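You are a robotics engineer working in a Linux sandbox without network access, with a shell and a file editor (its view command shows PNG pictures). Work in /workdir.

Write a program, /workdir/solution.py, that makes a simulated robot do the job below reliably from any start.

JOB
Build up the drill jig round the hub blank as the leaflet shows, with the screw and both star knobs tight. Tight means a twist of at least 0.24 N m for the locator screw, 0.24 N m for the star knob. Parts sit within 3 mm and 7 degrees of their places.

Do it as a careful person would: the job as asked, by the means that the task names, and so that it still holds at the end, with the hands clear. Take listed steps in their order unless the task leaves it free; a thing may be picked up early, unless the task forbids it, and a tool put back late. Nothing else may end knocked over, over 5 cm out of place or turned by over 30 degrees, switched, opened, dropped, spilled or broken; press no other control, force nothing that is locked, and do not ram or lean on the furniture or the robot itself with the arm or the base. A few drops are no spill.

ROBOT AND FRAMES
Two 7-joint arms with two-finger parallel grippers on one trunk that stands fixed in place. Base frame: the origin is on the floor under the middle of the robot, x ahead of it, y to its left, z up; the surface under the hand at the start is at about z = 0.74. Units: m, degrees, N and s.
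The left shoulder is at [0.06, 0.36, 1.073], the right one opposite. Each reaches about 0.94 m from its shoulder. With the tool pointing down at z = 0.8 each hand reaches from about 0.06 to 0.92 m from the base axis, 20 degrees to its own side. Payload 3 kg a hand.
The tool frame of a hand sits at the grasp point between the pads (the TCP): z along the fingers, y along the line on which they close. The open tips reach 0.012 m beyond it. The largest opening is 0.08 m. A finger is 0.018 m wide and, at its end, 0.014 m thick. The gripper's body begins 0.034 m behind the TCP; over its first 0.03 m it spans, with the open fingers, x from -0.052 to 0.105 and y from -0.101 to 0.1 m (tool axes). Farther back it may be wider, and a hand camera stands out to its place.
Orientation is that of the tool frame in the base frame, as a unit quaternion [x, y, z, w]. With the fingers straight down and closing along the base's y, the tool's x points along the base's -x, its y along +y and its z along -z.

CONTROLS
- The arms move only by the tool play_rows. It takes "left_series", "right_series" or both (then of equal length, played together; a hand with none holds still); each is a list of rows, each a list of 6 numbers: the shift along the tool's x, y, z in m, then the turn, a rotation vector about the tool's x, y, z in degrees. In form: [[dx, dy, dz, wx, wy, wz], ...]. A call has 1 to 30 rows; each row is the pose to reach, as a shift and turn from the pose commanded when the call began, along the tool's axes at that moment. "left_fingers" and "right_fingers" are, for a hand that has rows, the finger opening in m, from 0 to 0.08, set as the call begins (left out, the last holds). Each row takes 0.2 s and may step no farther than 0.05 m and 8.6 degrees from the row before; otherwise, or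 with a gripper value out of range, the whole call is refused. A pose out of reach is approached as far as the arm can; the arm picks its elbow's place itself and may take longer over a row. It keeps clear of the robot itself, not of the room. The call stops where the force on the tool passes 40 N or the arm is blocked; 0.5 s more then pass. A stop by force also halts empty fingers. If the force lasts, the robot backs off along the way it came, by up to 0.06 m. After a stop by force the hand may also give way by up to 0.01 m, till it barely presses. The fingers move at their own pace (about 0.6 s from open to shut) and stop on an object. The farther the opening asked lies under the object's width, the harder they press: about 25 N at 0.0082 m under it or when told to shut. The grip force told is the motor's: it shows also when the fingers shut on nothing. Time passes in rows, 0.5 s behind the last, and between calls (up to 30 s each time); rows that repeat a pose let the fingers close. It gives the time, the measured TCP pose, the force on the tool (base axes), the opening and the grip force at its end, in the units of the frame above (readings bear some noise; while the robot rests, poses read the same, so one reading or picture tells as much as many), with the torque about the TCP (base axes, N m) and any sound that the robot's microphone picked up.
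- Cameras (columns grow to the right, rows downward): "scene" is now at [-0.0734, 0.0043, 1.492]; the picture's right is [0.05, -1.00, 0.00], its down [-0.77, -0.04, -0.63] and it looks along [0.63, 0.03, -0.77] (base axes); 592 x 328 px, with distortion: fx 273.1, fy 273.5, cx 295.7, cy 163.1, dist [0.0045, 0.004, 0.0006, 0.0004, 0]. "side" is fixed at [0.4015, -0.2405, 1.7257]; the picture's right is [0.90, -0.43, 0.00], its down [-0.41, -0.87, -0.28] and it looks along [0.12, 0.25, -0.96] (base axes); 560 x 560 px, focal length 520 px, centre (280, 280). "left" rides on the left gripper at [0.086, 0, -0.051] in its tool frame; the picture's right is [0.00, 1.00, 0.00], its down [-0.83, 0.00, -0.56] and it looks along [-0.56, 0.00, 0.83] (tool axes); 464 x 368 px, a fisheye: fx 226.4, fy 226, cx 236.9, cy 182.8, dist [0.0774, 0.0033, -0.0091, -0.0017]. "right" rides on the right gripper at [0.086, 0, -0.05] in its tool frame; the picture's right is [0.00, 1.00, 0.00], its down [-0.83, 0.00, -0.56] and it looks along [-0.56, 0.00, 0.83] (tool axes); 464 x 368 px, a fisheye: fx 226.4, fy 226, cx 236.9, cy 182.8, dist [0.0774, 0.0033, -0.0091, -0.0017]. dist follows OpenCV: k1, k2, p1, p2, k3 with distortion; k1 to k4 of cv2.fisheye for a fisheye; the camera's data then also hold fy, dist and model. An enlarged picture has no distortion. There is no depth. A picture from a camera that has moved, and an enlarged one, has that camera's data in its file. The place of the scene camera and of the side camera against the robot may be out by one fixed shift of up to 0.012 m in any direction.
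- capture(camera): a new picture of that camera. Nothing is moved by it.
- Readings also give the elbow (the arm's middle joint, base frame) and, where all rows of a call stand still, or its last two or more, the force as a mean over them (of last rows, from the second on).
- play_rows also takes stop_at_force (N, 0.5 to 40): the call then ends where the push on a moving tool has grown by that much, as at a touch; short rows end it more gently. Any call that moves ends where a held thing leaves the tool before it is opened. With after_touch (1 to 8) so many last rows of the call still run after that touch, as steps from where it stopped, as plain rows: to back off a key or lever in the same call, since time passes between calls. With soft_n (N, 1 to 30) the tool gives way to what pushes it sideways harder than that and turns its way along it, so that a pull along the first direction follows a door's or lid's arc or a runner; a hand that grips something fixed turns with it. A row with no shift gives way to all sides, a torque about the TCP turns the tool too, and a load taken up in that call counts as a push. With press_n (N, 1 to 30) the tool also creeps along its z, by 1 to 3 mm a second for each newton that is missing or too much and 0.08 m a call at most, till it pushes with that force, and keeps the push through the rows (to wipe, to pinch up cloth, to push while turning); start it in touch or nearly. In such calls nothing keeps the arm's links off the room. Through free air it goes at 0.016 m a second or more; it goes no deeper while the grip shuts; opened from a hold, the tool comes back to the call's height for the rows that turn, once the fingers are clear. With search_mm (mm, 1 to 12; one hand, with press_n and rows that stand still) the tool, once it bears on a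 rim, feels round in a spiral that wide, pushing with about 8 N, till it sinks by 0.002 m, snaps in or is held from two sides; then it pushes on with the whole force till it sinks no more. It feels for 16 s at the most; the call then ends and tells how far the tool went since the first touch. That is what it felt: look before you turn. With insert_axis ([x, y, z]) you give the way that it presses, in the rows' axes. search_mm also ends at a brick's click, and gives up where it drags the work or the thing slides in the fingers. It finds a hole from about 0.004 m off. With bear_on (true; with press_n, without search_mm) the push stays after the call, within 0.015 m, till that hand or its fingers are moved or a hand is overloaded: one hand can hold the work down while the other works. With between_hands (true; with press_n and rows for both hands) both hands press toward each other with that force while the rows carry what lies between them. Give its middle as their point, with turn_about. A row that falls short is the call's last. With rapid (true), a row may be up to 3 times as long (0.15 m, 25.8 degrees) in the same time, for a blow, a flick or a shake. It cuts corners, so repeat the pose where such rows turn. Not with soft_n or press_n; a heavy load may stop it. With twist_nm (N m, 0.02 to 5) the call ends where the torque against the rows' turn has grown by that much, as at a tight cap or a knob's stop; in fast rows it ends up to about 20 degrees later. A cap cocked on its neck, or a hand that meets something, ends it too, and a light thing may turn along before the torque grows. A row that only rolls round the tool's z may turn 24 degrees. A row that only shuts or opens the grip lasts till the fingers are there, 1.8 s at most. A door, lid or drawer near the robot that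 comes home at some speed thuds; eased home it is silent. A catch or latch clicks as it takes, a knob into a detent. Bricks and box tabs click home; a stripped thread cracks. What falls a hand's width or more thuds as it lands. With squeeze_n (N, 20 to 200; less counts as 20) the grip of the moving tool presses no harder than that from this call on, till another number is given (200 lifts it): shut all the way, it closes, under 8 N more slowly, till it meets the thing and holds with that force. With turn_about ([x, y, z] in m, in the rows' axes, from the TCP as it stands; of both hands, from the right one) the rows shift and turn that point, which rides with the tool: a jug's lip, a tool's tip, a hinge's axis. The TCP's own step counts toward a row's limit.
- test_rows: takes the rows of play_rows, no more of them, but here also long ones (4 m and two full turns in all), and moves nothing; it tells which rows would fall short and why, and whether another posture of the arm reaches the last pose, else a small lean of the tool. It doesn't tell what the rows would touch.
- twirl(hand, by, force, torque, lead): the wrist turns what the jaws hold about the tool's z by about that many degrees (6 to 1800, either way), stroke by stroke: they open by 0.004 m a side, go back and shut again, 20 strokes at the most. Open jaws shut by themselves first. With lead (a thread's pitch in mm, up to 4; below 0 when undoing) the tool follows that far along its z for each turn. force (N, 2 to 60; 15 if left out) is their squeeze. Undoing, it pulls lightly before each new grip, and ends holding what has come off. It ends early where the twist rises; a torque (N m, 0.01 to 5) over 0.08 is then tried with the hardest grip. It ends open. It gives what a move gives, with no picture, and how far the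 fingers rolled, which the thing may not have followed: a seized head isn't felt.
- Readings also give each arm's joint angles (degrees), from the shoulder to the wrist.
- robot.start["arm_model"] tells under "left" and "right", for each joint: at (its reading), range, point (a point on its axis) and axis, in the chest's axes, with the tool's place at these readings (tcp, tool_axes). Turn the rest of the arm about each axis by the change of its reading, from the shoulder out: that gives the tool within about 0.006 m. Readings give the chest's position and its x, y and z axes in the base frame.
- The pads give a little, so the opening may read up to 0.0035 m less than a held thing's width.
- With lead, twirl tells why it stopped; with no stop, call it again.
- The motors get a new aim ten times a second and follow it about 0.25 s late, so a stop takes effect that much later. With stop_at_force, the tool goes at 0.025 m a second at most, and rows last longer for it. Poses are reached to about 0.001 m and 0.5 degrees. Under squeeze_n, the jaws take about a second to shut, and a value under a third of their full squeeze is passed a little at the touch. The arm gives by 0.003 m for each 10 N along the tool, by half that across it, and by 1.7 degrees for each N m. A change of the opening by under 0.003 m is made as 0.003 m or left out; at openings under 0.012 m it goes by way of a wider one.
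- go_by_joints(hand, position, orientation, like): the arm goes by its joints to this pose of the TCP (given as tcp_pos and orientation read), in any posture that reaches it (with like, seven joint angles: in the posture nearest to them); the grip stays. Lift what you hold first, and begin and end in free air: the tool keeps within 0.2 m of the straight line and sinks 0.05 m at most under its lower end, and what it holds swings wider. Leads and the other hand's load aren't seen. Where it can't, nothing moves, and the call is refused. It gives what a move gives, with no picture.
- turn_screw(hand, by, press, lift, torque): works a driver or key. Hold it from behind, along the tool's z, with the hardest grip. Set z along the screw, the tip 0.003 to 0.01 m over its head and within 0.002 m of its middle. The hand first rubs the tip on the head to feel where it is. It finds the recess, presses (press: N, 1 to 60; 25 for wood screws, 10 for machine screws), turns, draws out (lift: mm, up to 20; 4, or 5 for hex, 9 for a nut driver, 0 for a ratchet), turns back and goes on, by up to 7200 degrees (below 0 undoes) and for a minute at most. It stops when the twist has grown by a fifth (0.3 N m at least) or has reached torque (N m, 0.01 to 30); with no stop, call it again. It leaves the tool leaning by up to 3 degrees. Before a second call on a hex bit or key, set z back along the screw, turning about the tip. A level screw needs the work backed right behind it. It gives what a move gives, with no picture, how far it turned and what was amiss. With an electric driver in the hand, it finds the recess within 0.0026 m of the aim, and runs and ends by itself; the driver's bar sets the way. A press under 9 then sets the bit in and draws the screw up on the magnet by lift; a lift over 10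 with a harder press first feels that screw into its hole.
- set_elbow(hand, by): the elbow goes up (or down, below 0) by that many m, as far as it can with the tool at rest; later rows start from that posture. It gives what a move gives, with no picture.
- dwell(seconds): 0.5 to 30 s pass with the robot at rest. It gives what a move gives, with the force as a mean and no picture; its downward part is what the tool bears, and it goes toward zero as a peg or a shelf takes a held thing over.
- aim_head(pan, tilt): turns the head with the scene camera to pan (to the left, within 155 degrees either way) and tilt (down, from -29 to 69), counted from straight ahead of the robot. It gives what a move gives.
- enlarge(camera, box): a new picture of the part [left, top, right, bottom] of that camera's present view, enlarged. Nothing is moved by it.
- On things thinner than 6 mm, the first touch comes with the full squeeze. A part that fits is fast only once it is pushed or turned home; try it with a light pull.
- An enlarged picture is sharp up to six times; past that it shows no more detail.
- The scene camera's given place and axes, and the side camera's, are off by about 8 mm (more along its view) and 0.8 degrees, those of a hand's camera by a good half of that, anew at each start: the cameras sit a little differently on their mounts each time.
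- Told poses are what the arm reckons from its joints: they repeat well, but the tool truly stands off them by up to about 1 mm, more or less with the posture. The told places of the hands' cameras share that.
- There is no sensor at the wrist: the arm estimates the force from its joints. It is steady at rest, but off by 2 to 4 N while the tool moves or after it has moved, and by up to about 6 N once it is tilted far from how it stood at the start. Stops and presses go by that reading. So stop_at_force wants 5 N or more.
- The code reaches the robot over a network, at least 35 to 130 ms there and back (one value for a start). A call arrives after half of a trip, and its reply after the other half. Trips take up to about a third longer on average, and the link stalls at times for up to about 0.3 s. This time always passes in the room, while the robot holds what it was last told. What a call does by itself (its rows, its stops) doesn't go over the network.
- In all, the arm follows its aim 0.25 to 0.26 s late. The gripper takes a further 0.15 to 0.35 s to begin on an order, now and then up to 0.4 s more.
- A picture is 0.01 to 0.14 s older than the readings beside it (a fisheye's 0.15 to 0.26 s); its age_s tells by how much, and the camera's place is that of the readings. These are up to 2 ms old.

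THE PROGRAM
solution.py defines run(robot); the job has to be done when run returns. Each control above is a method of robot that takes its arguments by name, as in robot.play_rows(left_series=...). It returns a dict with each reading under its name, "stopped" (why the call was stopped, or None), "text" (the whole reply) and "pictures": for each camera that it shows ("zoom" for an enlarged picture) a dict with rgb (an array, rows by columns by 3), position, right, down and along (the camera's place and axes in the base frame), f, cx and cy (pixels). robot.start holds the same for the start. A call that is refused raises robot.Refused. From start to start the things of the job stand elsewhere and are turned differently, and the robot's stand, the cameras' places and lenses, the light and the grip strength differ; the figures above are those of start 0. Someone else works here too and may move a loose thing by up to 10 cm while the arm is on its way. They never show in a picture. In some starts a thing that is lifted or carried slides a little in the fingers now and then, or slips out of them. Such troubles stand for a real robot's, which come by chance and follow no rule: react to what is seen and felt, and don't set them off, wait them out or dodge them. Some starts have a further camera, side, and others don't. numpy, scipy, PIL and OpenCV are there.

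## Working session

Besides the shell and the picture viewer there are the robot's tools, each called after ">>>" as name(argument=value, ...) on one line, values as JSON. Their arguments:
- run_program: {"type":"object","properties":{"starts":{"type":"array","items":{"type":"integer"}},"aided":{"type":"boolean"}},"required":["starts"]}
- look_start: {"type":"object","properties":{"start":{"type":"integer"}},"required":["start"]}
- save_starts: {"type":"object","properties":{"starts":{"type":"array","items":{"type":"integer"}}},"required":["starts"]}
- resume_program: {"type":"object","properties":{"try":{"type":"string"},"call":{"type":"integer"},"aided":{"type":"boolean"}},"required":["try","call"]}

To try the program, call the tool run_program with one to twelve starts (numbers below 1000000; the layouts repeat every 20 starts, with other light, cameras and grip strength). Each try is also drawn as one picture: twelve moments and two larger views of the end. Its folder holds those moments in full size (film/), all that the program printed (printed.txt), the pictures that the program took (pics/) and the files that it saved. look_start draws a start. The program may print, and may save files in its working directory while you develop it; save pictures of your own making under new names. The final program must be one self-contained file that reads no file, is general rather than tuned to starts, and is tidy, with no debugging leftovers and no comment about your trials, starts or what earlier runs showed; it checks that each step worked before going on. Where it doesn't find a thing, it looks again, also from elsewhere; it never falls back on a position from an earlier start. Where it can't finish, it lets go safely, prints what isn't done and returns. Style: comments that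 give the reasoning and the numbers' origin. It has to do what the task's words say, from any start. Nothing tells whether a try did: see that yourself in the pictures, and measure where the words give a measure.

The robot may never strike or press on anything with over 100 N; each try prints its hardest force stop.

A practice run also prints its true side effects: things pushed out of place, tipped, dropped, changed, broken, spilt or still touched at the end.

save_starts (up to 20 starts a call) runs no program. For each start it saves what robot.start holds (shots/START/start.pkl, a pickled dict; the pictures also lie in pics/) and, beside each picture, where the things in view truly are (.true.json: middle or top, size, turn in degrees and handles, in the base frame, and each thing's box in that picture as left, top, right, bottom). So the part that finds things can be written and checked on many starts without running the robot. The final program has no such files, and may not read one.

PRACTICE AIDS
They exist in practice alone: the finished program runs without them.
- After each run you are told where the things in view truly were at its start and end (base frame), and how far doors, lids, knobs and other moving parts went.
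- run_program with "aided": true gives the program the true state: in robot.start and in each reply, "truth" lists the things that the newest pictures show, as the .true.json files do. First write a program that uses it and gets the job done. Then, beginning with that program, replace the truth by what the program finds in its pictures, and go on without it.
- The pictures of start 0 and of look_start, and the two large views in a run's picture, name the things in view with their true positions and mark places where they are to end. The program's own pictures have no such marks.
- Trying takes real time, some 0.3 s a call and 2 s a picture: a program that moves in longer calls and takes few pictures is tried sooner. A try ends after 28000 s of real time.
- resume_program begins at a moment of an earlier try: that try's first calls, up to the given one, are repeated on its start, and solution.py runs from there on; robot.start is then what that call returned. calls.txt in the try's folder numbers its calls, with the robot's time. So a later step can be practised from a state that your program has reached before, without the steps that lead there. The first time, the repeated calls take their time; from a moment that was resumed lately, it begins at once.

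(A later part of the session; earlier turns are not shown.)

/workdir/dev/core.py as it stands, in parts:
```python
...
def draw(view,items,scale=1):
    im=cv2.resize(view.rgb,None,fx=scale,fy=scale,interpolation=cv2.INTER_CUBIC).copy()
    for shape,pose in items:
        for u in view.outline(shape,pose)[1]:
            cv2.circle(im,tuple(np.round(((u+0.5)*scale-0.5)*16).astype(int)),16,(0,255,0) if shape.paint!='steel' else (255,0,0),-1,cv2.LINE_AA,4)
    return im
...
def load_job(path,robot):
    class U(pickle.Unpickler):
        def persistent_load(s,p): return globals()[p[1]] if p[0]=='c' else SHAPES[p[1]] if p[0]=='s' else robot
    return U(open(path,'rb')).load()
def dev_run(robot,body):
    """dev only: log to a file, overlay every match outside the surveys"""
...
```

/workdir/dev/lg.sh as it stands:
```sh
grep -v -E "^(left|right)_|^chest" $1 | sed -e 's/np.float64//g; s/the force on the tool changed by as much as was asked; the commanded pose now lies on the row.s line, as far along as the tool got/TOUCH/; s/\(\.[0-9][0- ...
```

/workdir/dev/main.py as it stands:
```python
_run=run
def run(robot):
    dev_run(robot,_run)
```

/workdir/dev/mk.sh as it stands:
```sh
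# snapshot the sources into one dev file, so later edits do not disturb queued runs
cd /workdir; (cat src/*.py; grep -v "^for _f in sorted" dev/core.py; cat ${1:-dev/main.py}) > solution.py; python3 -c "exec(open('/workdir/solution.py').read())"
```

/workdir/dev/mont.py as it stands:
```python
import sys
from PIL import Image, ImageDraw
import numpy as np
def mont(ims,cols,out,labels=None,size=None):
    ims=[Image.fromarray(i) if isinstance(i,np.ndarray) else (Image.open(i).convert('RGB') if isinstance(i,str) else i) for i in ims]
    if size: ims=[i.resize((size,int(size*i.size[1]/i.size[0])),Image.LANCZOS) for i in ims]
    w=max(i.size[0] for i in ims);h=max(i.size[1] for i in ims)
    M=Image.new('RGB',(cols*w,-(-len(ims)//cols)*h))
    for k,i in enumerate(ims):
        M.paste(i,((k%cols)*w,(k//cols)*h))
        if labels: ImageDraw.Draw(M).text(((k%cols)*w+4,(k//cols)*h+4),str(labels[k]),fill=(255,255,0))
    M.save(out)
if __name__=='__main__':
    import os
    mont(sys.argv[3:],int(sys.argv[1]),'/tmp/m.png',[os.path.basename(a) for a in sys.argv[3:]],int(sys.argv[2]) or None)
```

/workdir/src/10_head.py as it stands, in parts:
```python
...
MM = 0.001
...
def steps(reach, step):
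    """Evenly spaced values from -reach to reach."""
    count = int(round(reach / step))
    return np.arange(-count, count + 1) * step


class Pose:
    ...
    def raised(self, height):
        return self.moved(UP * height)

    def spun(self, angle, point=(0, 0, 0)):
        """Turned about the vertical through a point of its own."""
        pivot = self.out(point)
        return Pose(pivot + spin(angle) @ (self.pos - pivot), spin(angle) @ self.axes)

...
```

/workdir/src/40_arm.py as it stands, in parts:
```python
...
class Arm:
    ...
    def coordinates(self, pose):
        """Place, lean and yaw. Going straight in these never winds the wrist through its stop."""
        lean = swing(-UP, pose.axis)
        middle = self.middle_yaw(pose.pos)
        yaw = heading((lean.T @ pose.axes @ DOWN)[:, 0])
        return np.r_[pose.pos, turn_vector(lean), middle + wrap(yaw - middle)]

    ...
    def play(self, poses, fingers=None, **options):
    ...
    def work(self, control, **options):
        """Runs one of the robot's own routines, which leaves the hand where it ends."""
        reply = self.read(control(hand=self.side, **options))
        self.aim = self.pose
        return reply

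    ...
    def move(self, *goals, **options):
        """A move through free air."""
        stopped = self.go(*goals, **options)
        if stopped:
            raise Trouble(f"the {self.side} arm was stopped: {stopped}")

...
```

```bash
cd /workdir; sh dev/lg.sh runs/012_start301/log.txt 420 | sed -n '/== fit locator screw/,$p' | head -70
```

```text
== fit locator screw call 91 t 168.8
   pick left locator screw at [ 0.5267 -0.051   0.7633] tilt 0 hand [  0.  -0.   0. -90.] cost 0.1
   [43] look_closely fit 0.82 [([0.5282, -0.0496, 0.742], (-0.0))]
   [44] look_closely fit 0.30 [([0.5276, -0.029, 0.746], (1.7))]
   [45] look_closely fit 0.33 [([0.5279, -0.0319, 0.7627], (1.5))]
   [46] look_closely fit 0.21 [([0.529, -0.0416, 0.7846], (0.0))]
   [47] close_in fit 0.77 [([0.5285, -0.0492, 0.742], (-0.0))]
   [48] close_in fit 0.73 [([0.5288, -0.0504, 0.7405], (-0.0))]
   seized [ 0.382   0.     49.9873] 179.7 0.0118
   [49] see_held fit 0.62 [([0.6851, 0.0105, 0.8396], (20.1))]
   [50] see_held fit 0.62 [([0.6851, 0.0106, 0.8397], (20.1))]
   [51] see_held fit 0.65 [([0.6854, 0.0097, 0.8396], (20.1))]
   held [ 0.0617  0.4579 49.8755] 179.7 0.0118
   [52] see_host fit 0.83 [([0.6858, 0.0112, 0.7566], (-0.0))]
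   [53] see_held fit 0.67 [([0.6856, 0.0109, 0.7916], (20.1))]
   [54] see_held fit 0.68 [([0.6856, 0.0108, 0.7915], (20.1))]
   [55] see_held fit 0.70 [([0.6859, 0.0102, 0.7915], (20.1))]
   held [-0.1295  0.7767 50.071 ] 179.7 0.0118
   [56] see_host fit 0.69 [([0.6861, 0.0116, 0.7571], (-0.0))]
   down [ 0.2977  0.418  -0.4567] [0.4 1.9 1.7]
   >> twirl 263.3 None | fingers rolled: 1070.0 / strokes: 7
   >> twirl 316.8 the twist at the wrist rose to the torque asked for | fingers rolled: 416.0 / strokes: 6 / stopped: the twist at the wrist rose to the torque asked for
   turned to [ 0.2977 -0.182  -0.8567]
   [57] see_host fit 0.76 [([0.686, 0.0112, 0.7565], (-0.0))]
   [58] inspect fit 0.82 [([0.686, 0.0111, 0.7484], (-0.0))]
   [59] inspect fit 0.82 [([0.686, 0.0111, 0.7485], (-0.0))]
   seat [ 0.0197 -0.1339  0.2765]
== tighten locator screw call 116 t 319.4
   pick left hex key at [ 0.4743 -0.1902  0.7963] tilt 0 hand [   0.   -0.    0. -100.] cost 0.0
   [60] look_closely fit 0.66 [([0.4749, -0.1944, 0.7393], (81.7))]
   [61] look_closely fit 0.30 [([0.4674, -0.2858, 0.7421], (170.5))]
   [62] close_in fit 0.51 [([0.4758, -0.1912, 0.7393], (81.9))]
   [63] close_in fit 0.37 [([0.4752, -0.1914, 0.7379], (81.1))]
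   seized [ -0.5722   0.     102.5236] 179.8 0.0155
   [64] see_held fit 0.86 [([0.6858, 0.0089, 0.8418], (110.1))]
   [65] see_held fit 0.86 [([0.6858, 0.0089, 0.8419], (110.1))]
   [66] see_held fit 0.86 [([0.6858, 0.0089, 0.8419], (110.1))]
   held [ -1.7261  -1.3964 102.3186] 179.8 0.0155
   [67] see_host fit 0.78 [([0.6851, 0.0107, 0.7568], (-0.0))]
   [68] see_held fit 0.41 [([0.6853, 0.0105, 0.7959], (111.6))]
   [69] see_held fit 0.40 [([0.6857, 0.0091, 0.7897], (110.5))]
   [70] see_held fit 0.37 [([0.6867, 0.0058, 0.7876], (109.2))]
   held [ -1.5168  -0.8973 102.3505] 179.8 0.0155
   [71] see_host fit 0.74 [([0.6855, 0.0111, 0.7564], (-0.0))]
   >> turn_screw 405.0 the bit has found no recess | turned: 0.0 / stopped: the bit has found no recess
Setback: the key has not tightened the screw: the bit has found no recess.
   [72] see_held fit 0.69 [([0.6851, 0.0104, 0.8428], (110.1))]
   [73] see_held fit 0.69 [([0.6851, 0.0104, 0.8427], (110.1))]
   [74] see_held fit 0.55 [([0.6862, 0.007, 0.8406], (109.7))]
   held [ -1.951   -1.1786 102.4021] 179.8 0.0155
   [75] see_host fit 0.78 [([0.6851, 0.0108, 0.7569], (-0.0))]
   [76] see_held fit 0.51 [([0.6856, 0.0108, 0.7959], (110.6))]
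   [77] see_held fit 0.46 [([0.6859, 0.0096, 0.7917], (110.9))]
   [78] see_held fit 0.48 [([0.6887, 0.0007, 0.7936], (110.7))]
   held [ -2.4774  -1.3949 102.4609] 179.8 0.0155
   [79] see_host fit 0.77 [([0.6852, 0.0109, 0.7571], (-0.0))]
   >> turn_screw 477.5 the bit has found no recess | turned: 0.0 / stopped: the bit has found no recess
Setback: the key has not tightened the screw: the bit has found no recess.
   [80] see_held fit 0.51 [([0.6858, 0.0123, 0.8437], (110.8))]
   [81] see_held fit 0.49 [([0.6864, 0.0099, 0.8394], (109.3))]
   [82] see_held fit 0.41 [([0.6885, 0.0029, 0.8384], (109.7))]
   held [ -1.161   -0.7302 102.1887] 179.8 0.0155
   [83] see_host fit 0.78 [([0.6852, 0.0111, 0.7571], (-0.0))]
   [84] see_held fit 0.52 [([0.6856, 0.0101, 0.7963], (109.4))]
   [85] see_held fit 0.46 [([0.6858, 0.0094, 0.7916], (110.0))]
   [86] see_held fit 0.52 [([0.6884, 0.0006, 0.794], (109.5))]
   held [ -1.9715  -1.2299 102.2248] 179.8 0.0155
   [87] see_host fit 0.76 [([0.6854, 0.011, 0.757], (-0.0))]
   >> turn_screw 551.1 the bit has found no recess | turned: 0.0 / stopped: the bit has found no recess
Setback: the key has not tightened the screw: the bit has found no recess.
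```

```bash
cd /workdir/runs; python3 ../dev/mont.py 4 480 012_start301/ov/{064,068,071,076}_*.jpg 012_start303/ov/{062,066,069,106}_*.jpg
```

```text
(no output)
```

View /tmp/m.png

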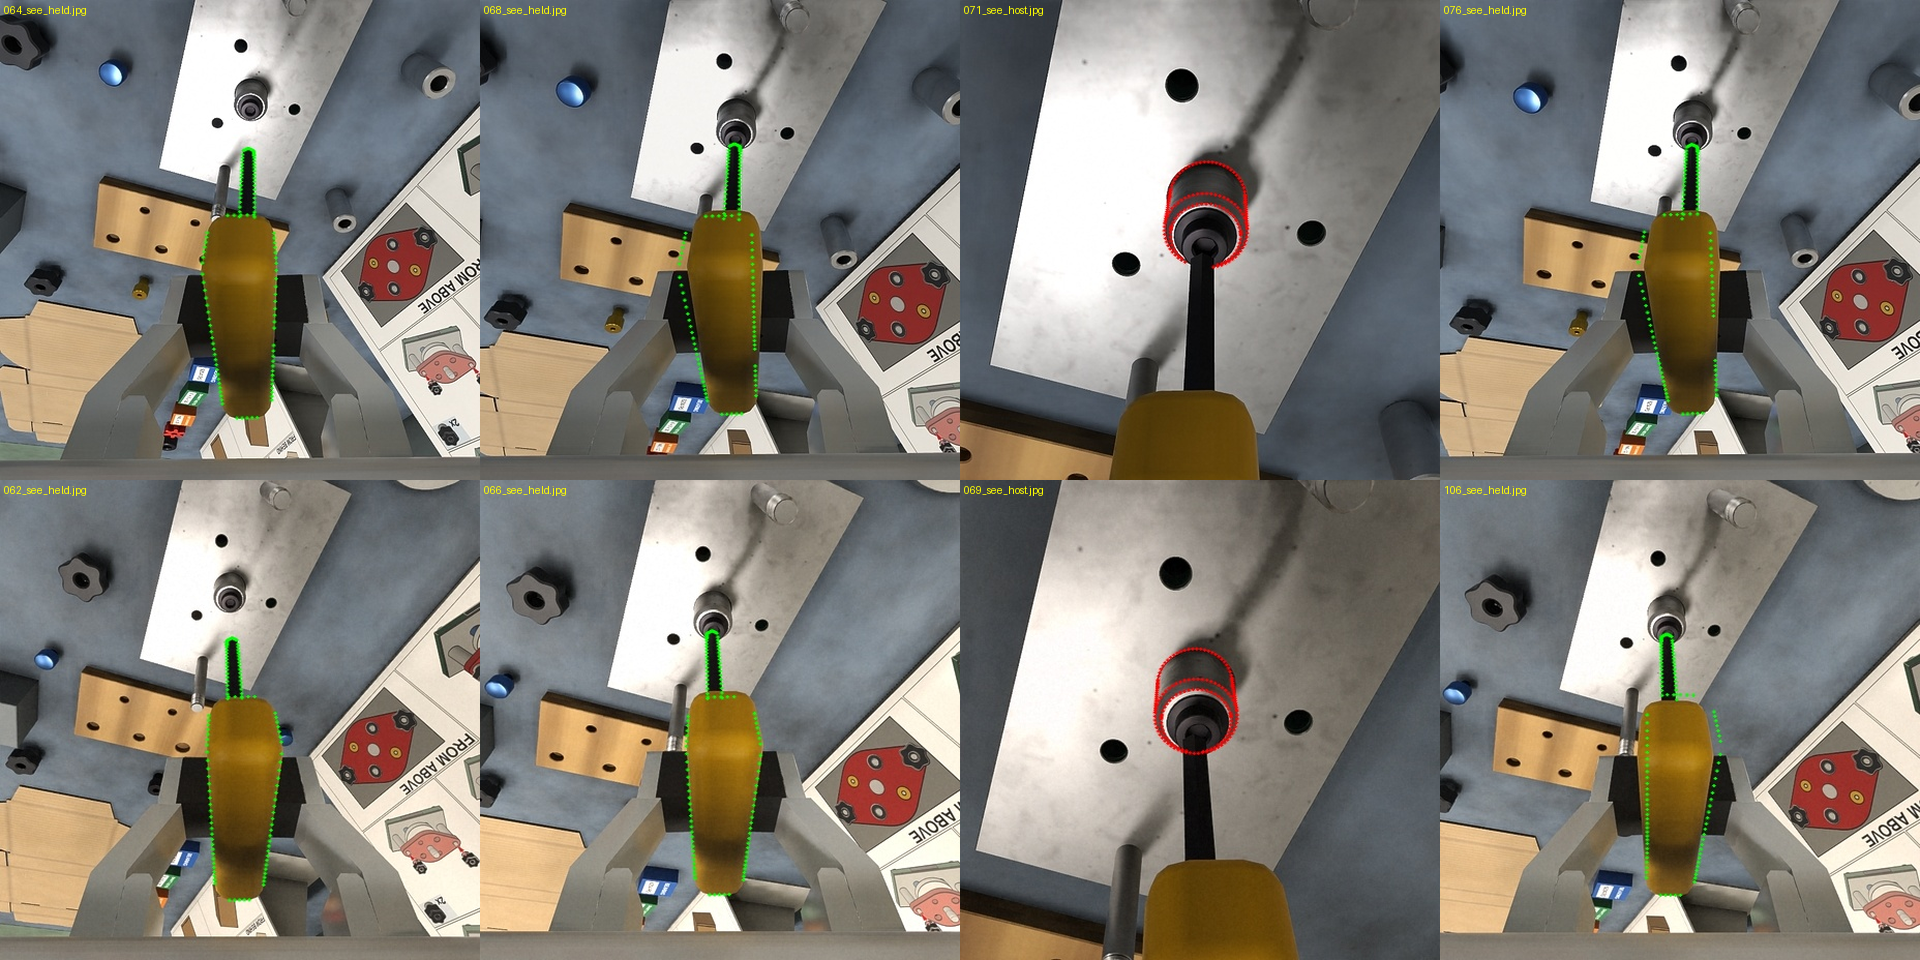

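```bash
cd /workdir; grep -H -E "turn_screw|twirl" runs/00[4-7]*/printed.txt runs/00[4-7]*/log.txt runs/010*/log.txt 2>/dev/null | cut -c1-260 | head -60; grep -H -E "turn_screw|held \[" runs/012_start312/log.txt runs/012_start316/log.txt | cut -c14-200
```

```text
runs/007_start0/log.txt:   twirl t: 100.8
runs/007_start0/log.txt:   [15] twirl fit 0.00 []
runs/007_start4/log.txt:   twirl t: 99.3
runs/007_start4/log.txt:   [15] twirl fit 0.00 []
runs/007_start4/log.txt:   twirl t: 442.6
runs/007_start4/log.txt:   [85] twirl fit 0.00 []
runs/007_start4/log.txt:   twirl t: 507.6
runs/007_start4/log.txt:   [86] twirl fit 0.00 []
runs/007_start4/log.txt:   twirl t: 565.4
runs/007_start4/log.txt:   [87] twirl fit 0.00 []
runs/007_start4/log.txt:   twirl t: 661.6
runs/007_start4/log.txt:   [96] twirl fit 0.00 []
runs/007_start4/log.txt:   twirl t: 726.9
runs/007_start4/log.txt:   [97] twirl fit 0.00 []
runs/007_start4/log.txt:   twirl t: 762.7
runs/007_start4/log.txt:   [98] twirl fit 0.00 []
runs/007_start7/log.txt:   twirl t: 159.4
runs/007_start7/log.txt:   [15] twirl fit 0.00 []
runs/007_start7/log.txt:   twirl t: 232.9
runs/007_start7/log.txt:   [16] twirl fit 0.00 []
runs/007_start7/log.txt:   twirl t: 572.1
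runs/007_start7/log.txt:   [85] twirl fit 0.00 []
runs/007_start7/log.txt:   twirl t: 637.7
runs/007_start7/log.txt:   [86] twirl fit 0.00 []
runs/007_start7/log.txt:   twirl t: 675.0
runs/007_start7/log.txt:   [87] twirl fit 0.00 []
runs/007_start7/log.txt:   twirl t: 771.2
runs/007_start7/log.txt:   [96] twirl fit 0.00 []
runs/007_start7/log.txt:   twirl t: 838.4
runs/007_start7/log.txt:   [97] twirl fit 0.00 []
runs/007_start7/log.txt:   twirl t: 898.5
runs/007_start7/log.txt:   [98] twirl fit 0.00 []
runs/010_start200/log.txt:   >> twirl 235.5 None | fingers rolled: 411.0 / strokes: 10
runs/010_start200/log.txt:   twirl [0.635  0.0103 0.8022] [-0.06, -0.32, -0.09]
runs/010_start200/log.txt:   >> twirl 299.4 None | fingers rolled: 421.0 / strokes: 9
runs/010_start200/log.txt:   twirl [0.6349 0.0107 0.8014] [-0.05, -0.2, -0.27]
runs/010_start200/log.txt:   >> twirl 363.4 None | fingers rolled: 418.0 / strokes: 10
runs/010_start200/log.txt:   twirl [0.6349 0.0109 0.8007] [0.02, -0.15, -0.21]
runs/010_start200/log.txt:   >> twirl 389.1 the twist at the wrist rose to the torque asked for | fingers rolled: 146.0 / strokes: 5 / stopped: the twist at the wrist rose to the torque asked for
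runs/010_start200/log.txt:   twirl [0.635  0.0107 0.8003] [-0.05, -0.34, -0.13]
runs/010_start200/log.txt:   >> turn_screw 472.1 the bit has left its recess | turned: 378.0 / stopped: the bit has left its recess
runs/010_start200/log.txt:   >> twirl 907.2 None | fingers rolled: 1060.0 / strokes: 7
runs/010_start200/log.txt:   twirl [0.6344 0.0828 0.8411] [-0.26, -0.22, 0.13]
runs/010_start200/log.txt:   >> twirl 974.2 None | fingers rolled: 900.0 / strokes: 6
runs/010_start200/log.txt:   twirl [0.6343 0.0827 0.8366] [-0.01, 0.04, 0.02]
runs/010_start200/log.txt:   >> twirl 1011.5 the twist at the wrist rose to the torque asked for | fingers rolled: 209.0 / strokes: 4 / stopped: the twist at the wrist rose to the torque asked for
runs/010_start200/log.txt:   twirl [0.6343 0.0832 0.8355] [-0.19, -0.16, 0.16]
runs/010_start200/log.txt:   >> twirl 1147.1 None | fingers rolled: 1070.0 / strokes: 7
runs/010_start200/log.txt:   twirl [ 0.6353 -0.0613  0.8456] [-0.01, -0.2, -0.23]
runs/010_start200/log.txt:   >> twirl 1213.6 None | fingers rolled: 900.0 / strokes: 6
runs/010_start200/log.txt:   twirl [ 0.6354 -0.0608  0.8443] [-0.04, -0.46, -0.05]
runs/010_start200/log.txt:   >> twirl 1250.2 the twist at the wrist rose to the torque asked for | fingers rolled: 209.0 / strokes: 4 / stopped: the twist at the wrist rose to the torque asked for
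runs/010_start200/log.txt:   twirl [ 0.6348 -0.062   0.8447] [-0.03, -0.25, -0.06]
runs/010_start200/log.txt:real 2362.5633606910706 {'play_rows': [310, 904.676192522049], 'enlarge': [155, 210.34517645835876], 'twirl': [10, 1077.1081476211548], 'turn_screw': [1, 76.24489283561707]}
runs/010_start201/log.txt:   >> twirl 291.5 None | fingers rolled: 986.0 / strokes: 9
runs/010_start201/log.txt:   twirl [0.6846 0.0101 0.8034] [-0.19, -0.03, 0.05]
runs/010_start201/log.txt:   >> twirl 350.7 the twist at the wrist rose to the torque asked for | fingers rolled: 411.0 / strokes: 9 / stopped: the twist at the wrist rose to the torque asked for
runs/010_start201/log.txt:   twirl [0.6846 0.0103 0.8024] [-0.17, 0.03, 0.16]
runs/010_start201/log.txt:   >> turn_screw 437.5 the bit has left its recess | turned: 428.0 / stopped: the bit has left its recess
runs/010_start201/log.txt:   >> twirl 965.0 None | fingers rolled: 1060.0 / strokes: 7
t312/log.txt:   held [ 4.238  -0.4664 26.5834] 169.8 0.0167
t312/log.txt:   held [ 0.1137  0.2491 23.3474] 179.9 0.0236
t312/log.txt:   held [ 0.0581  0.2923 23.2631] 179.9 0.0236
t312/log.txt:   held [-0.5568 -0.1042 49.5156] 179.7 0.0106
t312/log.txt:   held [-0.6402  0.0283 49.7574] 179.7 0.0106
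t312/log.txt:   held [  1.7239  -1.4687 102.5198] 179.7 0.0156
t312/log.txt:   held [  2.0785  -0.8674 102.3184] 179.7 0.0156
t312/log.txt:   >> turn_screw 436.1 the bit has found no recess | turned: 0.0 / stopped: the bit has found no recess
t312/log.txt:   held [  1.8497  -0.9027 102.1982] 179.7 0.0156
t312/log.txt:   held [  2.8983  -0.6412 102.1513] 179.7 0.0156
t312/log.txt:   >> turn_screw 509.6 the bit has found no recess | turned: 0.0 / stopped: the bit has found no recess
t312/log.txt:   held [  2.8396  -0.7022 101.9874] 179.7 0.0156
t312/log.txt:   held [  4.1308  -0.8448 100.3171] 179.7 0.0156
t312/log.txt:   >> turn_screw 593.2 None | turned: 31.0
t312/log.txt:   held [  4.2366  -0.7365 100.089 ] 179.7 0.0156
t312/log.txt:   held [ 3.8132 -0.5262 98.6455] 179.7 0.0156
t312/log.txt:   >> turn_screw 669.6 the bit has found no recess | turned: 0.0 / stopped: the bit has found no recess
t312/log.txt:   held [ 5.3387 -0.6474 98.7495] 179.7 0.0156
t312/log.txt:   held [ 5.1275 -0.5705 96.9786] 179.7 0.0156
t312/log.txt:   >> turn_screw 744.6 the bit has found no recess | turned: 0.0 / stopped: the bit has found no recess
t312/log.txt:   held [ 6.8572 -0.3887 96.6907] 179.7 0.0156
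t312/log.txt:   held [ 7.8218 -0.427  96.5043] 179.7 0.0156
t312/log.txt:   >> turn_screw 766.7 the twist has grown | turned: 5.0 / stopped: the twist has grown
t312/log.txt:   held [ 8.0763 -0.1637 96.3508] 179.7 0.0156
t312/log.txt:real 1361.8858785629272 {'play_rows': [124, 337.22129583358765], 'enlarge': [81, 117.07407069206238], 'twirl': [2, 177.5393660068512], 'turn_screw': [6, 677.5994617938995]}
t316/log.txt:   held [-0.34    0.0139 25.1511] 179.8 0.0236
t316/log.txt:   held [-0.6113  0.1215 25.0857] 179.8 0.0236
t316/log.txt:   held [ 0.3287 -0.0699 49.6911] 179.6 0.0118
t316/log.txt:   held [ 0.1384  0.1389 49.4646] 179.6 0.0118
t316/log.txt:   held [ -1.3303  -0.9508 101.0327] 179.8 0.0158
t316/log.txt:   held [ -1.3126  -1.0565 102.6707] 179.8 0.0158
t316/log.txt:   >> turn_screw 702.7 the bit has found no recess | turned: 0.0 / stopped: the bit has found no recess
t316/log.txt:   held [ -1.8754   0.5623 102.6929] 179.8 0.0158
t316/log.txt:   held [ -1.9072   0.6929 102.8309] 179.8 0.0158
t316/log.txt:   >> turn_screw 779.7 the bit has found no recess | turned: 0.0 / stopped: the bit has found no recess
t316/log.txt:   held [ -2.1249   0.867  102.8753] 179.8 0.0158
t316/log.txt:   held [ -1.8096   0.9566 103.0205] 179.8 0.0158
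t316/log.txt:   >> turn_screw 857.6 the bit has found no recess | turned: 0.0 / stopped: the bit has found no recess
t316/log.txt:   held [ -2.8038   1.2851 102.9557] 179.8 0.0158
t316/log.txt:   held [ -3.4723   1.1329 103.2251] 179.8 0.0158
t316/log.txt:   >> turn_screw 937.5 the bit has found no recess | turned: 0.0 / stopped: the bit has found no recess
t316/log.txt:   held [ -2.5803   0.9841 103.3037] 179.8 0.0158
t316/log.txt:   held [ -2.4296   0.6898 103.4626] 179.8 0.0158
t316/log.txt:   >> turn_screw 1015.2 the bit has found no recess | turned: 0.0 / stopped: the bit has found no recess
t316/log.txt:   held [ -1.7824  -0.9915 103.6164] 179.8 0.0158
t316/log.txt:   held [ -1.4047  -0.3302 103.6687] 179.8 0.0158
t316/log.txt:   >> turn_screw 1089.6 the bit has found no recess | turned: 0.0 / stopped: the bit has found no recess
t316/log.txt:   held [ -0.8957   1.7217 102.8551] 179.8 0.0158
t316/log.txt:real 1975.915066242218 {'play_rows': [198, 578.423910856247], 'enlarge': [130, 200.75438904762268], 'twirl': [2, 191.91409349441528], 'turn_screw': [6, 770.9278590679169]}
```

```bash
cd /workdir; sh dev/lg.sh runs/012_start316/log.txt 330 | grep -v -E "calibrate fit|find_jig" | sed -n '1,/== tighten/p'; tail -30 runs/012_start303/calls.txt | cut -c1-200
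```

```text
   calibrated right True
   calibrated left True
== make_room call 29 t 55.9
   identified 16 of 16 [('bush plat', 0.391, 0.285, 0.757, 0), ('hex key', 0.384, -0.091, 0.797, 0), ('hub blank', 0.701, 0.336, 0.754, 0), ('small dri', 0.485, 0.024, 0.751, 0), ('small dri', 0.489, 0.136, 0.75, 0), ('large dri', 0.422, -0.003, 0.751, 0), ('spacer sl', 0.539, -0.169, 0.761, 0), ('rest butt', 0.571, 0.289, 0.75,
   pick left star knob at [0.6831 0.1026 0.7518] tilt 0 hand [-0. -0.  0. -1.] cost 1.1
   [14] look_closely fit 0.58 [([0.6836, 0.103, 0.7405], (-1.4))]
   [15] look_closely fit 0.13 [([0.692, 0.1081, 0.7491], (-70.6))]
   [16] look_closely fit 0.10 [([0.6928, 0.1052, 0.7567], (-105.9))]
   [17] look_closely fit 0.26 [([0.6882, 0.1028, 0.7631], (-1.3))]
   [18] close_in fit 0.67 [([0.6833, 0.1026, 0.7405], (-1.3))]
   [19] close_in fit 0.59 [([0.684, 0.1028, 0.7404], (-1.4))]
   seized [-0.1039  0.     22.9251] 179.8 0.0306
   set down star knob
   >> play_rows 133.0 stopped in row 16 (left hand): the held thing left the tool; the commanded pose is now the measured one | left joints allow a turn about the tool's z of: [250.0, -110.0] / heard: thud / stopped in row 16 (left hand): the held thing left the tool; the commanded pose is now the measured one
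Setback: the left arm was stopped: stopped in row 16 (left hand): the held thing left the tool; the commanded pose is now the measured one.
   identified 16 of 16 [('bush plat', 0.391, 0.285, 0.758, 0), ('hub blank', 0.701, 0.336, 0.754, 0), ('hex key', 0.384, -0.091, 0.797, 0), ('small dri', 0.485, 0.024, 0.751, 0), ('small dri', 0.488, 0.136, 0.751, 0), ('spacer sl', 0.539, -0.169, 0.761, 0), ('large dri', 0.422, -0.003, 0.751, 0), ('rest butt', 0.571, 0.289, 0.74
== fit centre locator call 92 t 164.8
   pick left centre locator at [0.52   0.2401 0.7524] tilt 0 hand [ -0.  -0.   0. -30.] cost 0.5
   [20] look_closely fit 0.63 [([0.5205, 0.2399, 0.7389], (0.0))]
   [21] look_closely fit 0.30 [([0.5086, 0.244, 0.7509], (68.4))]
   [22] look_closely fit 0.45 [([0.5198, 0.2403, 0.7659], (-0.0))]
   [23] close_in fit 0.55 [([0.5212, 0.2396, 0.739], (0.0))]
   [24] close_in fit 0.68 [([0.5197, 0.2405, 0.7405], (-0.0))]
   seized [-0.2845  0.     24.3888] 179.8 0.0236
   [25] see_held fit 0.60 [([0.5848, 0.1096, 0.8134], (-30.1))]
   [26] see_held fit 0.62 [([0.5849, 0.1094, 0.8133], (-30.1))]
   [27] see_held fit 0.61 [([0.5849, 0.1094, 0.8133], (-30.2))]
   held [-0.34    0.0139 25.1511] 179.8 0.0236
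   [28] see_host fit 0.81 [([0.5851, 0.1101, 0.7398], (-0.1))]
   [29] see_held fit 0.53 [([0.5857, 0.11, 0.7674], (-30.1))]
   [30] see_held fit 0.53 [([0.5857, 0.1101, 0.7675], (-30.1))]
   [31] see_held fit 0.53 [([0.5856, 0.1101, 0.7675], (-30.1))]
   held [-0.6113  0.1215 25.0857] 179.8 0.0236
   [32] see_host fit 0.80 [([0.5851, 0.1101, 0.7399], (-0.1))]
   down [ 0.3064 -0.3421 -0.0285] [-1.7  0.8  0.7]
   [33] see_host fit 0.86 [([0.5849, 0.1105, 0.7401], (-0.2))]
   [34] inspect fit 0.63 [([0.5851, 0.1105, 0.7568], (-0.2))]
   [35] inspect fit 0.63 [([0.5851, 0.1105, 0.7568], (-0.2))]
   seat [ 0.1917  0.0342 -0.2666]
== fit locator screw call 114 t 221.5
   pick left locator screw at [0.4806 0.2324 0.7619] tilt 0 hand [ -0.  -0.   0. -60.] cost 0.0
   [36] look_closely fit 0.83 [([0.4804, 0.2327, 0.7406], (-0.0))]
   [37] look_closely fit 0.25 [([0.469, 0.2489, 0.7447], (34.8))]
   [38] look_closely fit 0.23 [([0.4733, 0.2439, 0.7613], (31.8))]
   [39] look_closely fit 0.26 [([0.4809, 0.2316, 0.7832], (-0.0))]
   [40] close_in fit 0.83 [([0.4803, 0.2324, 0.7406], (-0.0))]
   [41] close_in fit 0.79 [([0.4804, 0.2324, 0.7407], (-0.0))]
   seized [ 0.0851  0.     49.2462] 179.8 0.0118
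   >> play_rows 236.6 stopped in row 4 (left hand): the held thing left the tool; the commanded pose is now the measured one | left joints allow a turn about the tool's z of: [160.0, -160.0] / stopped in row 4 (left hand): the held thing left the tool; the commanded pose is now the measured one
Setback: the left arm was stopped: stopped in row 4 (left hand): the held thing left the tool; the commanded pose is now the measured one.
   identified 15 of 15 [('bush plat', 0.391, 0.285, 0.757, 0), ('hex key', 0.384, -0.092, 0.797, 0), ('hub blank', 0.701, 0.336, 0.753, 0), ('small dri', 0.489, 0.136, 0.751, 0), ('small dri', 0.485, 0.024, 0.75, 0), ('rest butt', 0.571, 0.289, 0.749, 0), ('spacer sl', 0.539, -0.169, 0.761, 0), ('large dri', 0.406, 0.098, 0.75, 
   pick right locator screw at [ 0.7542 -0.117   0.762 ] tilt 0 hand [  5. -30.   0.  10.] cost 35.1
   [42] look_closely fit 0.18 [([0.7522, -0.1189, 0.7407], (0.0))]
   [43] look_closely fit 0.22 [([0.741, -0.0841, 0.7447], (7.0))]
   [44] look_closely fit 0.20 [([0.7777, -0.1235, 0.7614], (-101.0))]
   [45] look_closely fit 0.15 [([0.7476, -0.1231, 0.7833], (0.0))]
Setback: the locator screw is not where it was.
   identified 15 of 15 [('bush plat', 0.391, 0.285, 0.758, 0), ('hub blank', 0.701, 0.336, 0.754, 0), ('hex key', 0.384, -0.091, 0.797, 0), ('small dri', 0.489, 0.136, 0.75, 0), ('small dri', 0.485, 0.024, 0.75, 0), ('rest butt', 0.49, 0.086, 0.75, 0), ('large dri', 0.422, -0.003, 0.751, 0), ('spacer sl', 0.539, -0.169, 0.761, 0
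   pick right locator screw at [ 0.7548 -0.1198  0.7613] tilt 0 hand [ -0. -30.   0.  -0.] cost 50.6
   [46] look_closely fit 0.19 [([0.7531, -0.1195, 0.74], (-0.0))]
   [47] look_closely fit 0.32 [([0.7468, -0.0858, 0.744], (-0.5))]
   [48] look_closely fit 0.17 [([0.7784, -0.1278, 0.7606], (-99.2))]
   [49] look_closely fit 0.25 [([0.7484, -0.1246, 0.7826], (-0.0))]
Setback: the locator screw is not where it was.
   identified 15 of 15 [('bush plat', 0.391, 0.285, 0.757, 0), ('hub blank', 0.701, 0.336, 0.753, 0), ('hex key', 0.384, -0.091, 0.797, 0), ('small dri', 0.489, 0.136, 0.75, 0), ('small dri', 0.485, 0.024, 0.75, 0), ('rest butt', 0.571, 0.289, 0.749, 0), ('large dri', 0.422, -0.003, 0.75, 0), ('rest butt', 0.49, 0.087, 0.749, 0)
   pick left locator screw at [0.4685 0.224  0.7522] tilt 110 hand [  -0.    0.    0. -151.] cost 1.5
   [50] look_closely fit 0.21 [([0.4741, 0.226, 0.7388], (-0.0))]
   [51] look_closely fit 0.74 [([0.4875, 0.2314, 0.7428], (-68.0))]
   [52] look_closely fit 0.38 [([0.4899, 0.2327, 0.7595], (-69.6))]
   [53] look_closely fit 0.15 [([0.4731, 0.2263, 0.7814], (-0.0))]
   pick left locator screw at [0.468  0.2235 0.7458] tilt 82 hand [  -4.    9.    0. -158.] cost 2.6
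   [54] look_closely fit 0.16 [([0.4725, 0.2254, 0.7388], (-0.0))]
   [55] look_closely fit 0.77 [([0.4875, 0.2314, 0.7428], (-67.9))]
   [56] look_closely fit 0.46 [([0.4895, 0.2327, 0.7595], (-67.0))]
   [57] look_closely fit 0.10 [([0.4716, 0.222, 0.7814], (0.0))]
   [58] close_in fit 0.78 [([0.487, 0.2312, 0.7428], (-67.9))]
   [59] close_in fit 0.70 [([0.4861, 0.2309, 0.7431], (-68.0))]
   seized [23.7835  0.      7.2109] 88.1 0.0051
   hand over locator screw
   [60] hand_over fit 0.65 [([0.4513, 0.0121, 0.9634], (-0.3))]
   [61] close_in fit 0.63 [([0.4512, 0.0128, 0.9632], (0.0))]
   [62] close_in fit 0.61 [([0.4513, 0.0126, 0.9638], (-0.0))]
   seized [-0.3908  0.     49.0279] 179.6 0.0118
   handed over [array([  60.6,   -8.9,  -26.6,  143.2,   67.1,   36.1, -110.3]), array([ 95.3, -10.3, -59.2, 143. ,  64.6,  30. , -99.8])]
   [63] see_held fit 0.73 [([0.5839, 0.1102, 0.8382], (9.6))]
   [64] see_held fit 0.71 [([0.5838, 0.1106, 0.8378], (9.6))]
   [65] see_held fit 0.75 [([0.5839, 0.1102, 0.8378], (9.6))]
   held [ 0.3287 -0.0699 49.6911] 179.6 0.0118
   [66] see_host fit 0.84 [([0.585, 0.1101, 0.7559], (-0.2))]
   [67] see_held fit 0.70 [([0.5843, 0.1099, 0.7905], (9.6))]
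   [68] see_held fit 0.71 [([0.5844, 0.1098, 0.7907], (9.7))]
   [69] see_held fit 0.59 [([0.5848, 0.1024, 0.7915], (9.6))]
   held [ 0.1384  0.1389 49.4646] 179.6 0.0118
   [70] see_host fit 0.77 [([0.585, 0.1098, 0.7568], (-0.2))]
   down [-0.1234  0.4529  0.2534] [-2.1  0.2 -0.7]
   >> twirl 557.3 None | fingers rolled: 1070.0 / strokes: 7
   >> twirl 607.8 the twist at the wrist rose to the torque asked for | fingers rolled: 363.0 / strokes: 6 / stopped: the twist at the wrist rose to the torque asked for
   turned to [-0.1234 -0.1471  0.4534]
   [71] see_host fit 0.67 [([0.585, 0.1095, 0.757], (-0.2))]
   [72] inspect fit 0.76 [([0.5849, 0.1098, 0.7492], (-0.2))]
   [73] inspect fit 0.77 [([0.5849, 0.1095, 0.7496], (-0.2))]
   seat [-0.0478  0.3295  0.4903]
== tighten locator screw call 249 t 610.6
176 491.3 s play_rows
177 494.3 s play_rows
178 494.3 s enlarge
179 494.5 s enlarge
180 496.3 s play_rows
181 496.4 s enlarge
182 496.6 s enlarge
183 497.8 s play_rows
184 498.9 s play_rows
185 499.9 s play_rows
186 562.8 s turn_screw
187 564.1 s play_rows
188 565.9 s play_rows
189 567.3 s play_rows
190 571.5 s play_rows
191 573.0 s play_rows
192 573.1 s enlarge
193 573.3 s enlarge
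194 575.1 s play_rows
195 575.2 s enlarge
196 575.3 s enlarge
197 576.6 s play_rows
198 639.5 s turn_screw
199 640.8 s play_rows
200 642.6 s play_rows
201 644.0 s play_rows
202 648.3 s play_rows
203 650.9 s play_rows
204 651.0 s enlarge
205 651.2 s enlarge
```

```bash
cd /workdir; grep -n "twirl" runs/007_start4/solution.py runs/010_start200/solution.py | cut -c1-220; for s in 0 4 7; do echo == $s; grep -A22 -m2 "twirl t:" runs/007_start$s/log.txt | grep -E "twirl|wrist_torque|rolled|strokes|stopped|finger_force|width" | grep -v right_ ; done; grep -B3 -A3 -E "turn_screw" runs/010_start205/log.txt | cut -c1-200 | head -30; grep -n -B2 -A14 "def screw_down" runs/010_start200/solution.py
```

```text
runs/010_start200/solution.py:1250:            reply = arm.work(self.robot.twirl, by=1800, force=20, torque=torque, lead=step.lead)
runs/010_start200/solution.py:1251:            print("   twirl", arm.pose.pos, reply[arm.side + "_wrist_torque"])
runs/010_start200/solution.py:1387:            if n in('twirl','turn_screw') or k.get('search_mm') or k.get('press_n') or (rep.get('stopped') and 'as much as was asked' not in rep['stopped']) or 'sound' in rep.get('text'
== 0
   twirl t: 100.8
left_wrist_torque: [0.0, -0.14, 0.13]
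left_width: 0.0
left_finger_force: 19.8
   [15] twirl fit 0.00 []
== 4
   twirl t: 99.3
left_wrist_torque: [0.17, -0.5, 0.0]
left_width: 0.08
left_finger_force: 0.0
   [15] twirl fit 0.00 []
   twirl t: 442.6
left_wrist_torque: [0.26, -0.47, 0.15]
left_width: 0.0499
left_finger_force: 0.1
   [85] twirl fit 0.00 []
   twirl t: 507.6
== 7
   twirl t: 159.4
left_wrist_torque: [0.31, -0.61, 0.17]
left_width: 0.0197
left_finger_force: 0.0
   [15] twirl fit 0.00 []
   twirl t: 232.9
left_wrist_torque: [0.03, -0.22, -0.01]
left_width: 0.019
left_finger_force: 0.1
   [16] twirl fit 0.00 []
   [43] see_held fit 0.89 [([0.636, 0.0099, 0.7991], np.float64(100.6))]
   held [-11.4007   0.2172 104.6225] 0.2 0.9 | slid [-11.5684   0.2325 105.0481] 0.3 0.89 was [-11.4595   0.104  104.4929] 0.0154
   [44] see_jig fit 0.74 [([0.6354, 0.0097, 0.7567], np.float64(0.2))]
   >> turn_screw 467.9 None | turned: 344.0
   key [  0.4051  15.6047 -29.8134] [0.03, -0.08, 0.05] 176.89778954299615
   >> turn_screw 494.8 it turns freely and follows no thread | turned: 545.0 / stopped: it turns freely and follows no thread
   key [  4.6051  20.2047 -30.0134] [0.0, 0.05, -0.06] 175.69105006323318
   [45] see_held fit 0.71 [([0.4546, -0.1858, 0.7953], np.float64(90.8))]
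   [46] see_held fit 0.83 [([0.455, -0.1747, 0.794], np.float64(90.2))]
--
   [192] see_jig fit 0.84 [([0.6347, 0.01, 0.8009], np.float64(-0.2))]
   [193] check_seat fit 0.67 [([0.6104, -0.0133, 0.8012], np.float64(-0.2))]
   seat [0.5356 1.3434 0.3248] 0.4 0.67
real 2564.7289962768555 {'play_rows': [296, 1024.4154467582703], 'enlarge': [151, 199.8863832950592], 'twirl': [10, 1112.31942820549], 'turn_screw': [2, 142.8752179145813]}
1244-        return arm.pose.pos[2] - goal.pos[2]
1245-
1246:    def screw_down(self, arm, step, torque):
1247-        """Turns the held part down its thread with the fingers; they end open."""
1248-        arm.held = None
1249-        for _ in range(6):
1250-            reply = arm.work(self.robot.twirl, by=1800, force=20, torque=torque, lead=step.lead)
1251-            print("   twirl", arm.pose.pos, reply[arm.side + "_wrist_torque"])
1252-            if reply["stopped"]:
1253-                return
1254-        raise Trouble(f"the {step.shape.name} does not get tight")
1255-
1256-    def check_seat(self, arm, step):
1257-        """Looks at the part and its host in one picture; a part that is off counts as loose again."""
1258-        shape, pose = step.shape, self.jig @ step.seat
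1259-        view = arm.look(pose.out(UP * shape.height / 2), 2 * shape.radius + 70 * MM)
1260-        view.blockers = self.built(self.done + [step])
```

View /workdir/runs/012_start303/film.png

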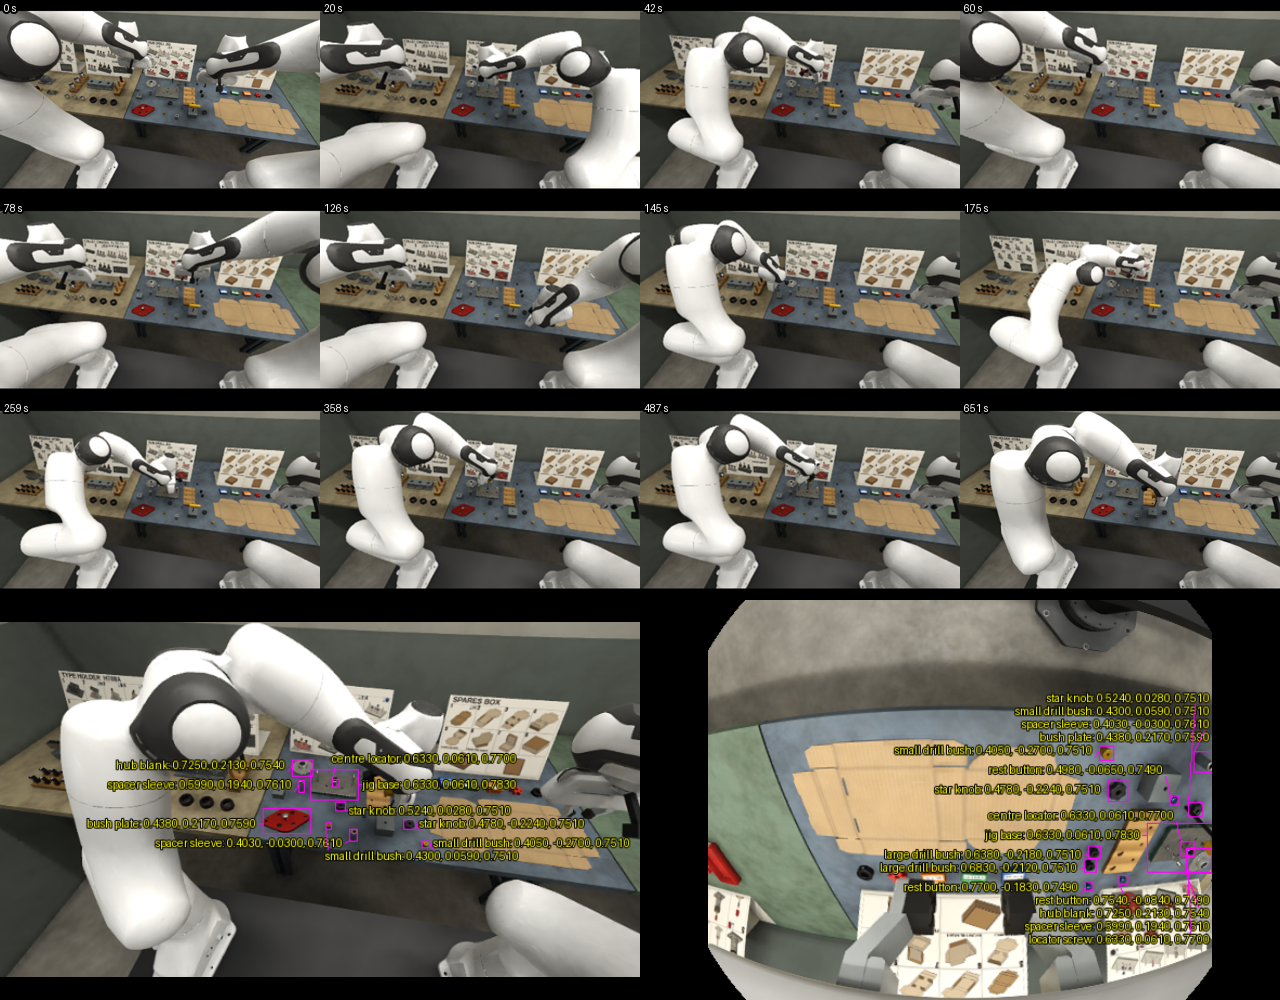

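```bash
cd /workdir; sed -n '112,119p' runs/012_start301/calls.txt; head -3 runs/012_start301/calls.txt; ls runs/012_start301/state; sed -i "s/if shape.paint!='steel'/if getattr(shape,'paint','')!='steel'/" dev/core.py
cat > dev/x1.py <<'EOF'
def body(robot):
    job=load_job('/workdir/runs/012_start301/state/116.pkl',robot)
    arm=job.arms[0]; step=job.steps[2]
    def tr(name='locator screw'):
        r=robot.capture(camera='left'); 
        return [(t['centre'],t['yaw']) for t in r['truth'] if t['name']==name]
    def show(tag,r): print(tag,'tq',r['left_wrist_torque'],'F',r['left_force'],'w',r['left_width'],r['left_finger_force'],'yaw',round(arm.coordinates(arm.pose)[6],1),r['stopped'])
    print(tr(),arm.joints)
    arm.move(arm.aim.raised(-45*MM),stride=8*MM,rest=1)
    arm.move(arm.aim.spun(30),rest=1)
    show('open',arm.play([arm.aim]*2))
    show('shut',arm.play([arm.aim]*3,fingers=0))
    show('shut200',arm.play([arm.aim]*6,fingers=0,squeeze_n=200))
    for k in range(12):
        show(f'+{k}',arm.play([arm.aim.spun(-3)]*3)); 
        if k%3==2: print(tr())
    for k in range(10):
        show(f'-{k}',arm.play([arm.aim.spun(3)]*3)); 
        if k%3==2: print(tr())
    print(tr())
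    for tq in (0.12,0.3,0.45):
        show('twirl',arm.work(robot.twirl,by=90,force=20,torque=tq,lead=1.25)); print(tq,tr())
def run(robot): dev_run(robot,body)
EOF
sh dev/mk.sh dev/x1.py
```

```text
112 264.2 s play_rows
113 316.8 s twirl
114 318.0 s play_rows
115 319.4 s play_rows
116 319.4 s enlarge
117 323.9 s play_rows
118 324.0 s enlarge
119 327.0 s play_rows
1 2.2 s play_rows
2 3.9 s play_rows
3 4.0 s enlarge
000.pkl
029.pkl
070.pkl
091.pkl
116.pkl
193.pkl
```

>>> resume_program(try="012_start301", call=116, aided=true)

```text
start 301: the program ran to its end; ended at 383 s after 42 calls; force stops 0; side effects: none; picture: runs/013_start301/film.png
truly, at the start (base frame, m): jig base middle [0.685, 0.01, 0.783], turned -90.0 degrees; centre locator middle [0.466, -0.069, 0.753], turned -70.0 degrees; rest button middle [0.583, 0.068, 0.749], turned -161.0 degrees; rest button middle [0.785, -0.253, 0.749], turned 95.0 degrees; rest button middle [0.582, -0.01, 0.749], turned 16.0 degrees; hub blank middle [0.736, 0.211, 0.754], turned -68.0 degrees; bush plate middle [0.498, 0.146, 0.759], turned 88.0 degrees; spacer sleeve middle [0.802, -0.069, 0.761], turned 119.0 degrees; spacer sleeve middle [0.802, 0.068, 0.761], turned -102.0 degrees; large drill bush middle [0.803, 0.006, 0.751], turned 116.0 degrees; large drill bush middle [0.477, -0.121, 0.751], turned 9.0 degrees; small drill bush middle [0.639, -0.265, 0.751], turned -33.0 degrees; small drill bush middle [0.866, -0.243, 0.751], turned -143.0 degrees; locator screw middle [0.527, -0.052, 0.761], turned -98.0 degrees; star knob middle [0.518, -0.01, 0.751], turned 2.0 degrees; star knob middle [0.529, -0.286, 0.751], turned -175.0 degrees
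truly, at the end (base frame, m): jig base middle [0.685, 0.01, 0.783], turned -90.0 degrees; centre locator middle [0.685, 0.01, 0.77], turned -81.0 degrees; rest button middle [0.583, 0.068, 0.749], turned -161.0 degrees; rest button middle [0.785, -0.253, 0.749], turned 95.0 degrees; rest button middle [0.582, -0.01, 0.749], turned 16.0 degrees; hub blank middle [0.736, 0.211, 0.754], turned -68.0 degrees; bush plate middle [0.498, 0.146, 0.759], turned 88.0 degrees; spacer sleeve middle [0.802, -0.069, 0.761], turned 119.0 degrees; spacer sleeve middle [0.802, 0.068, 0.761], turned -102.0 degrees; large drill bush middle [0.434, 0.019, 0.751], turned 25.0 degrees; large drill bush middle [0.477, -0.121, 0.751], turned 9.0 degrees; small drill bush middle [0.639, -0.265, 0.751], turned -33.0 degrees; small drill bush middle [0.866, -0.243, 0.751], turned -143.0 degrees; locator screw middle [0.685, 0.01, 0.77], turned -83.0 degrees; star knob middle [0.518, -0.01, 0.751], turned 2.0 degrees; star knob middle [0.529, -0.286, 0.751], turned -175.0 degrees
```

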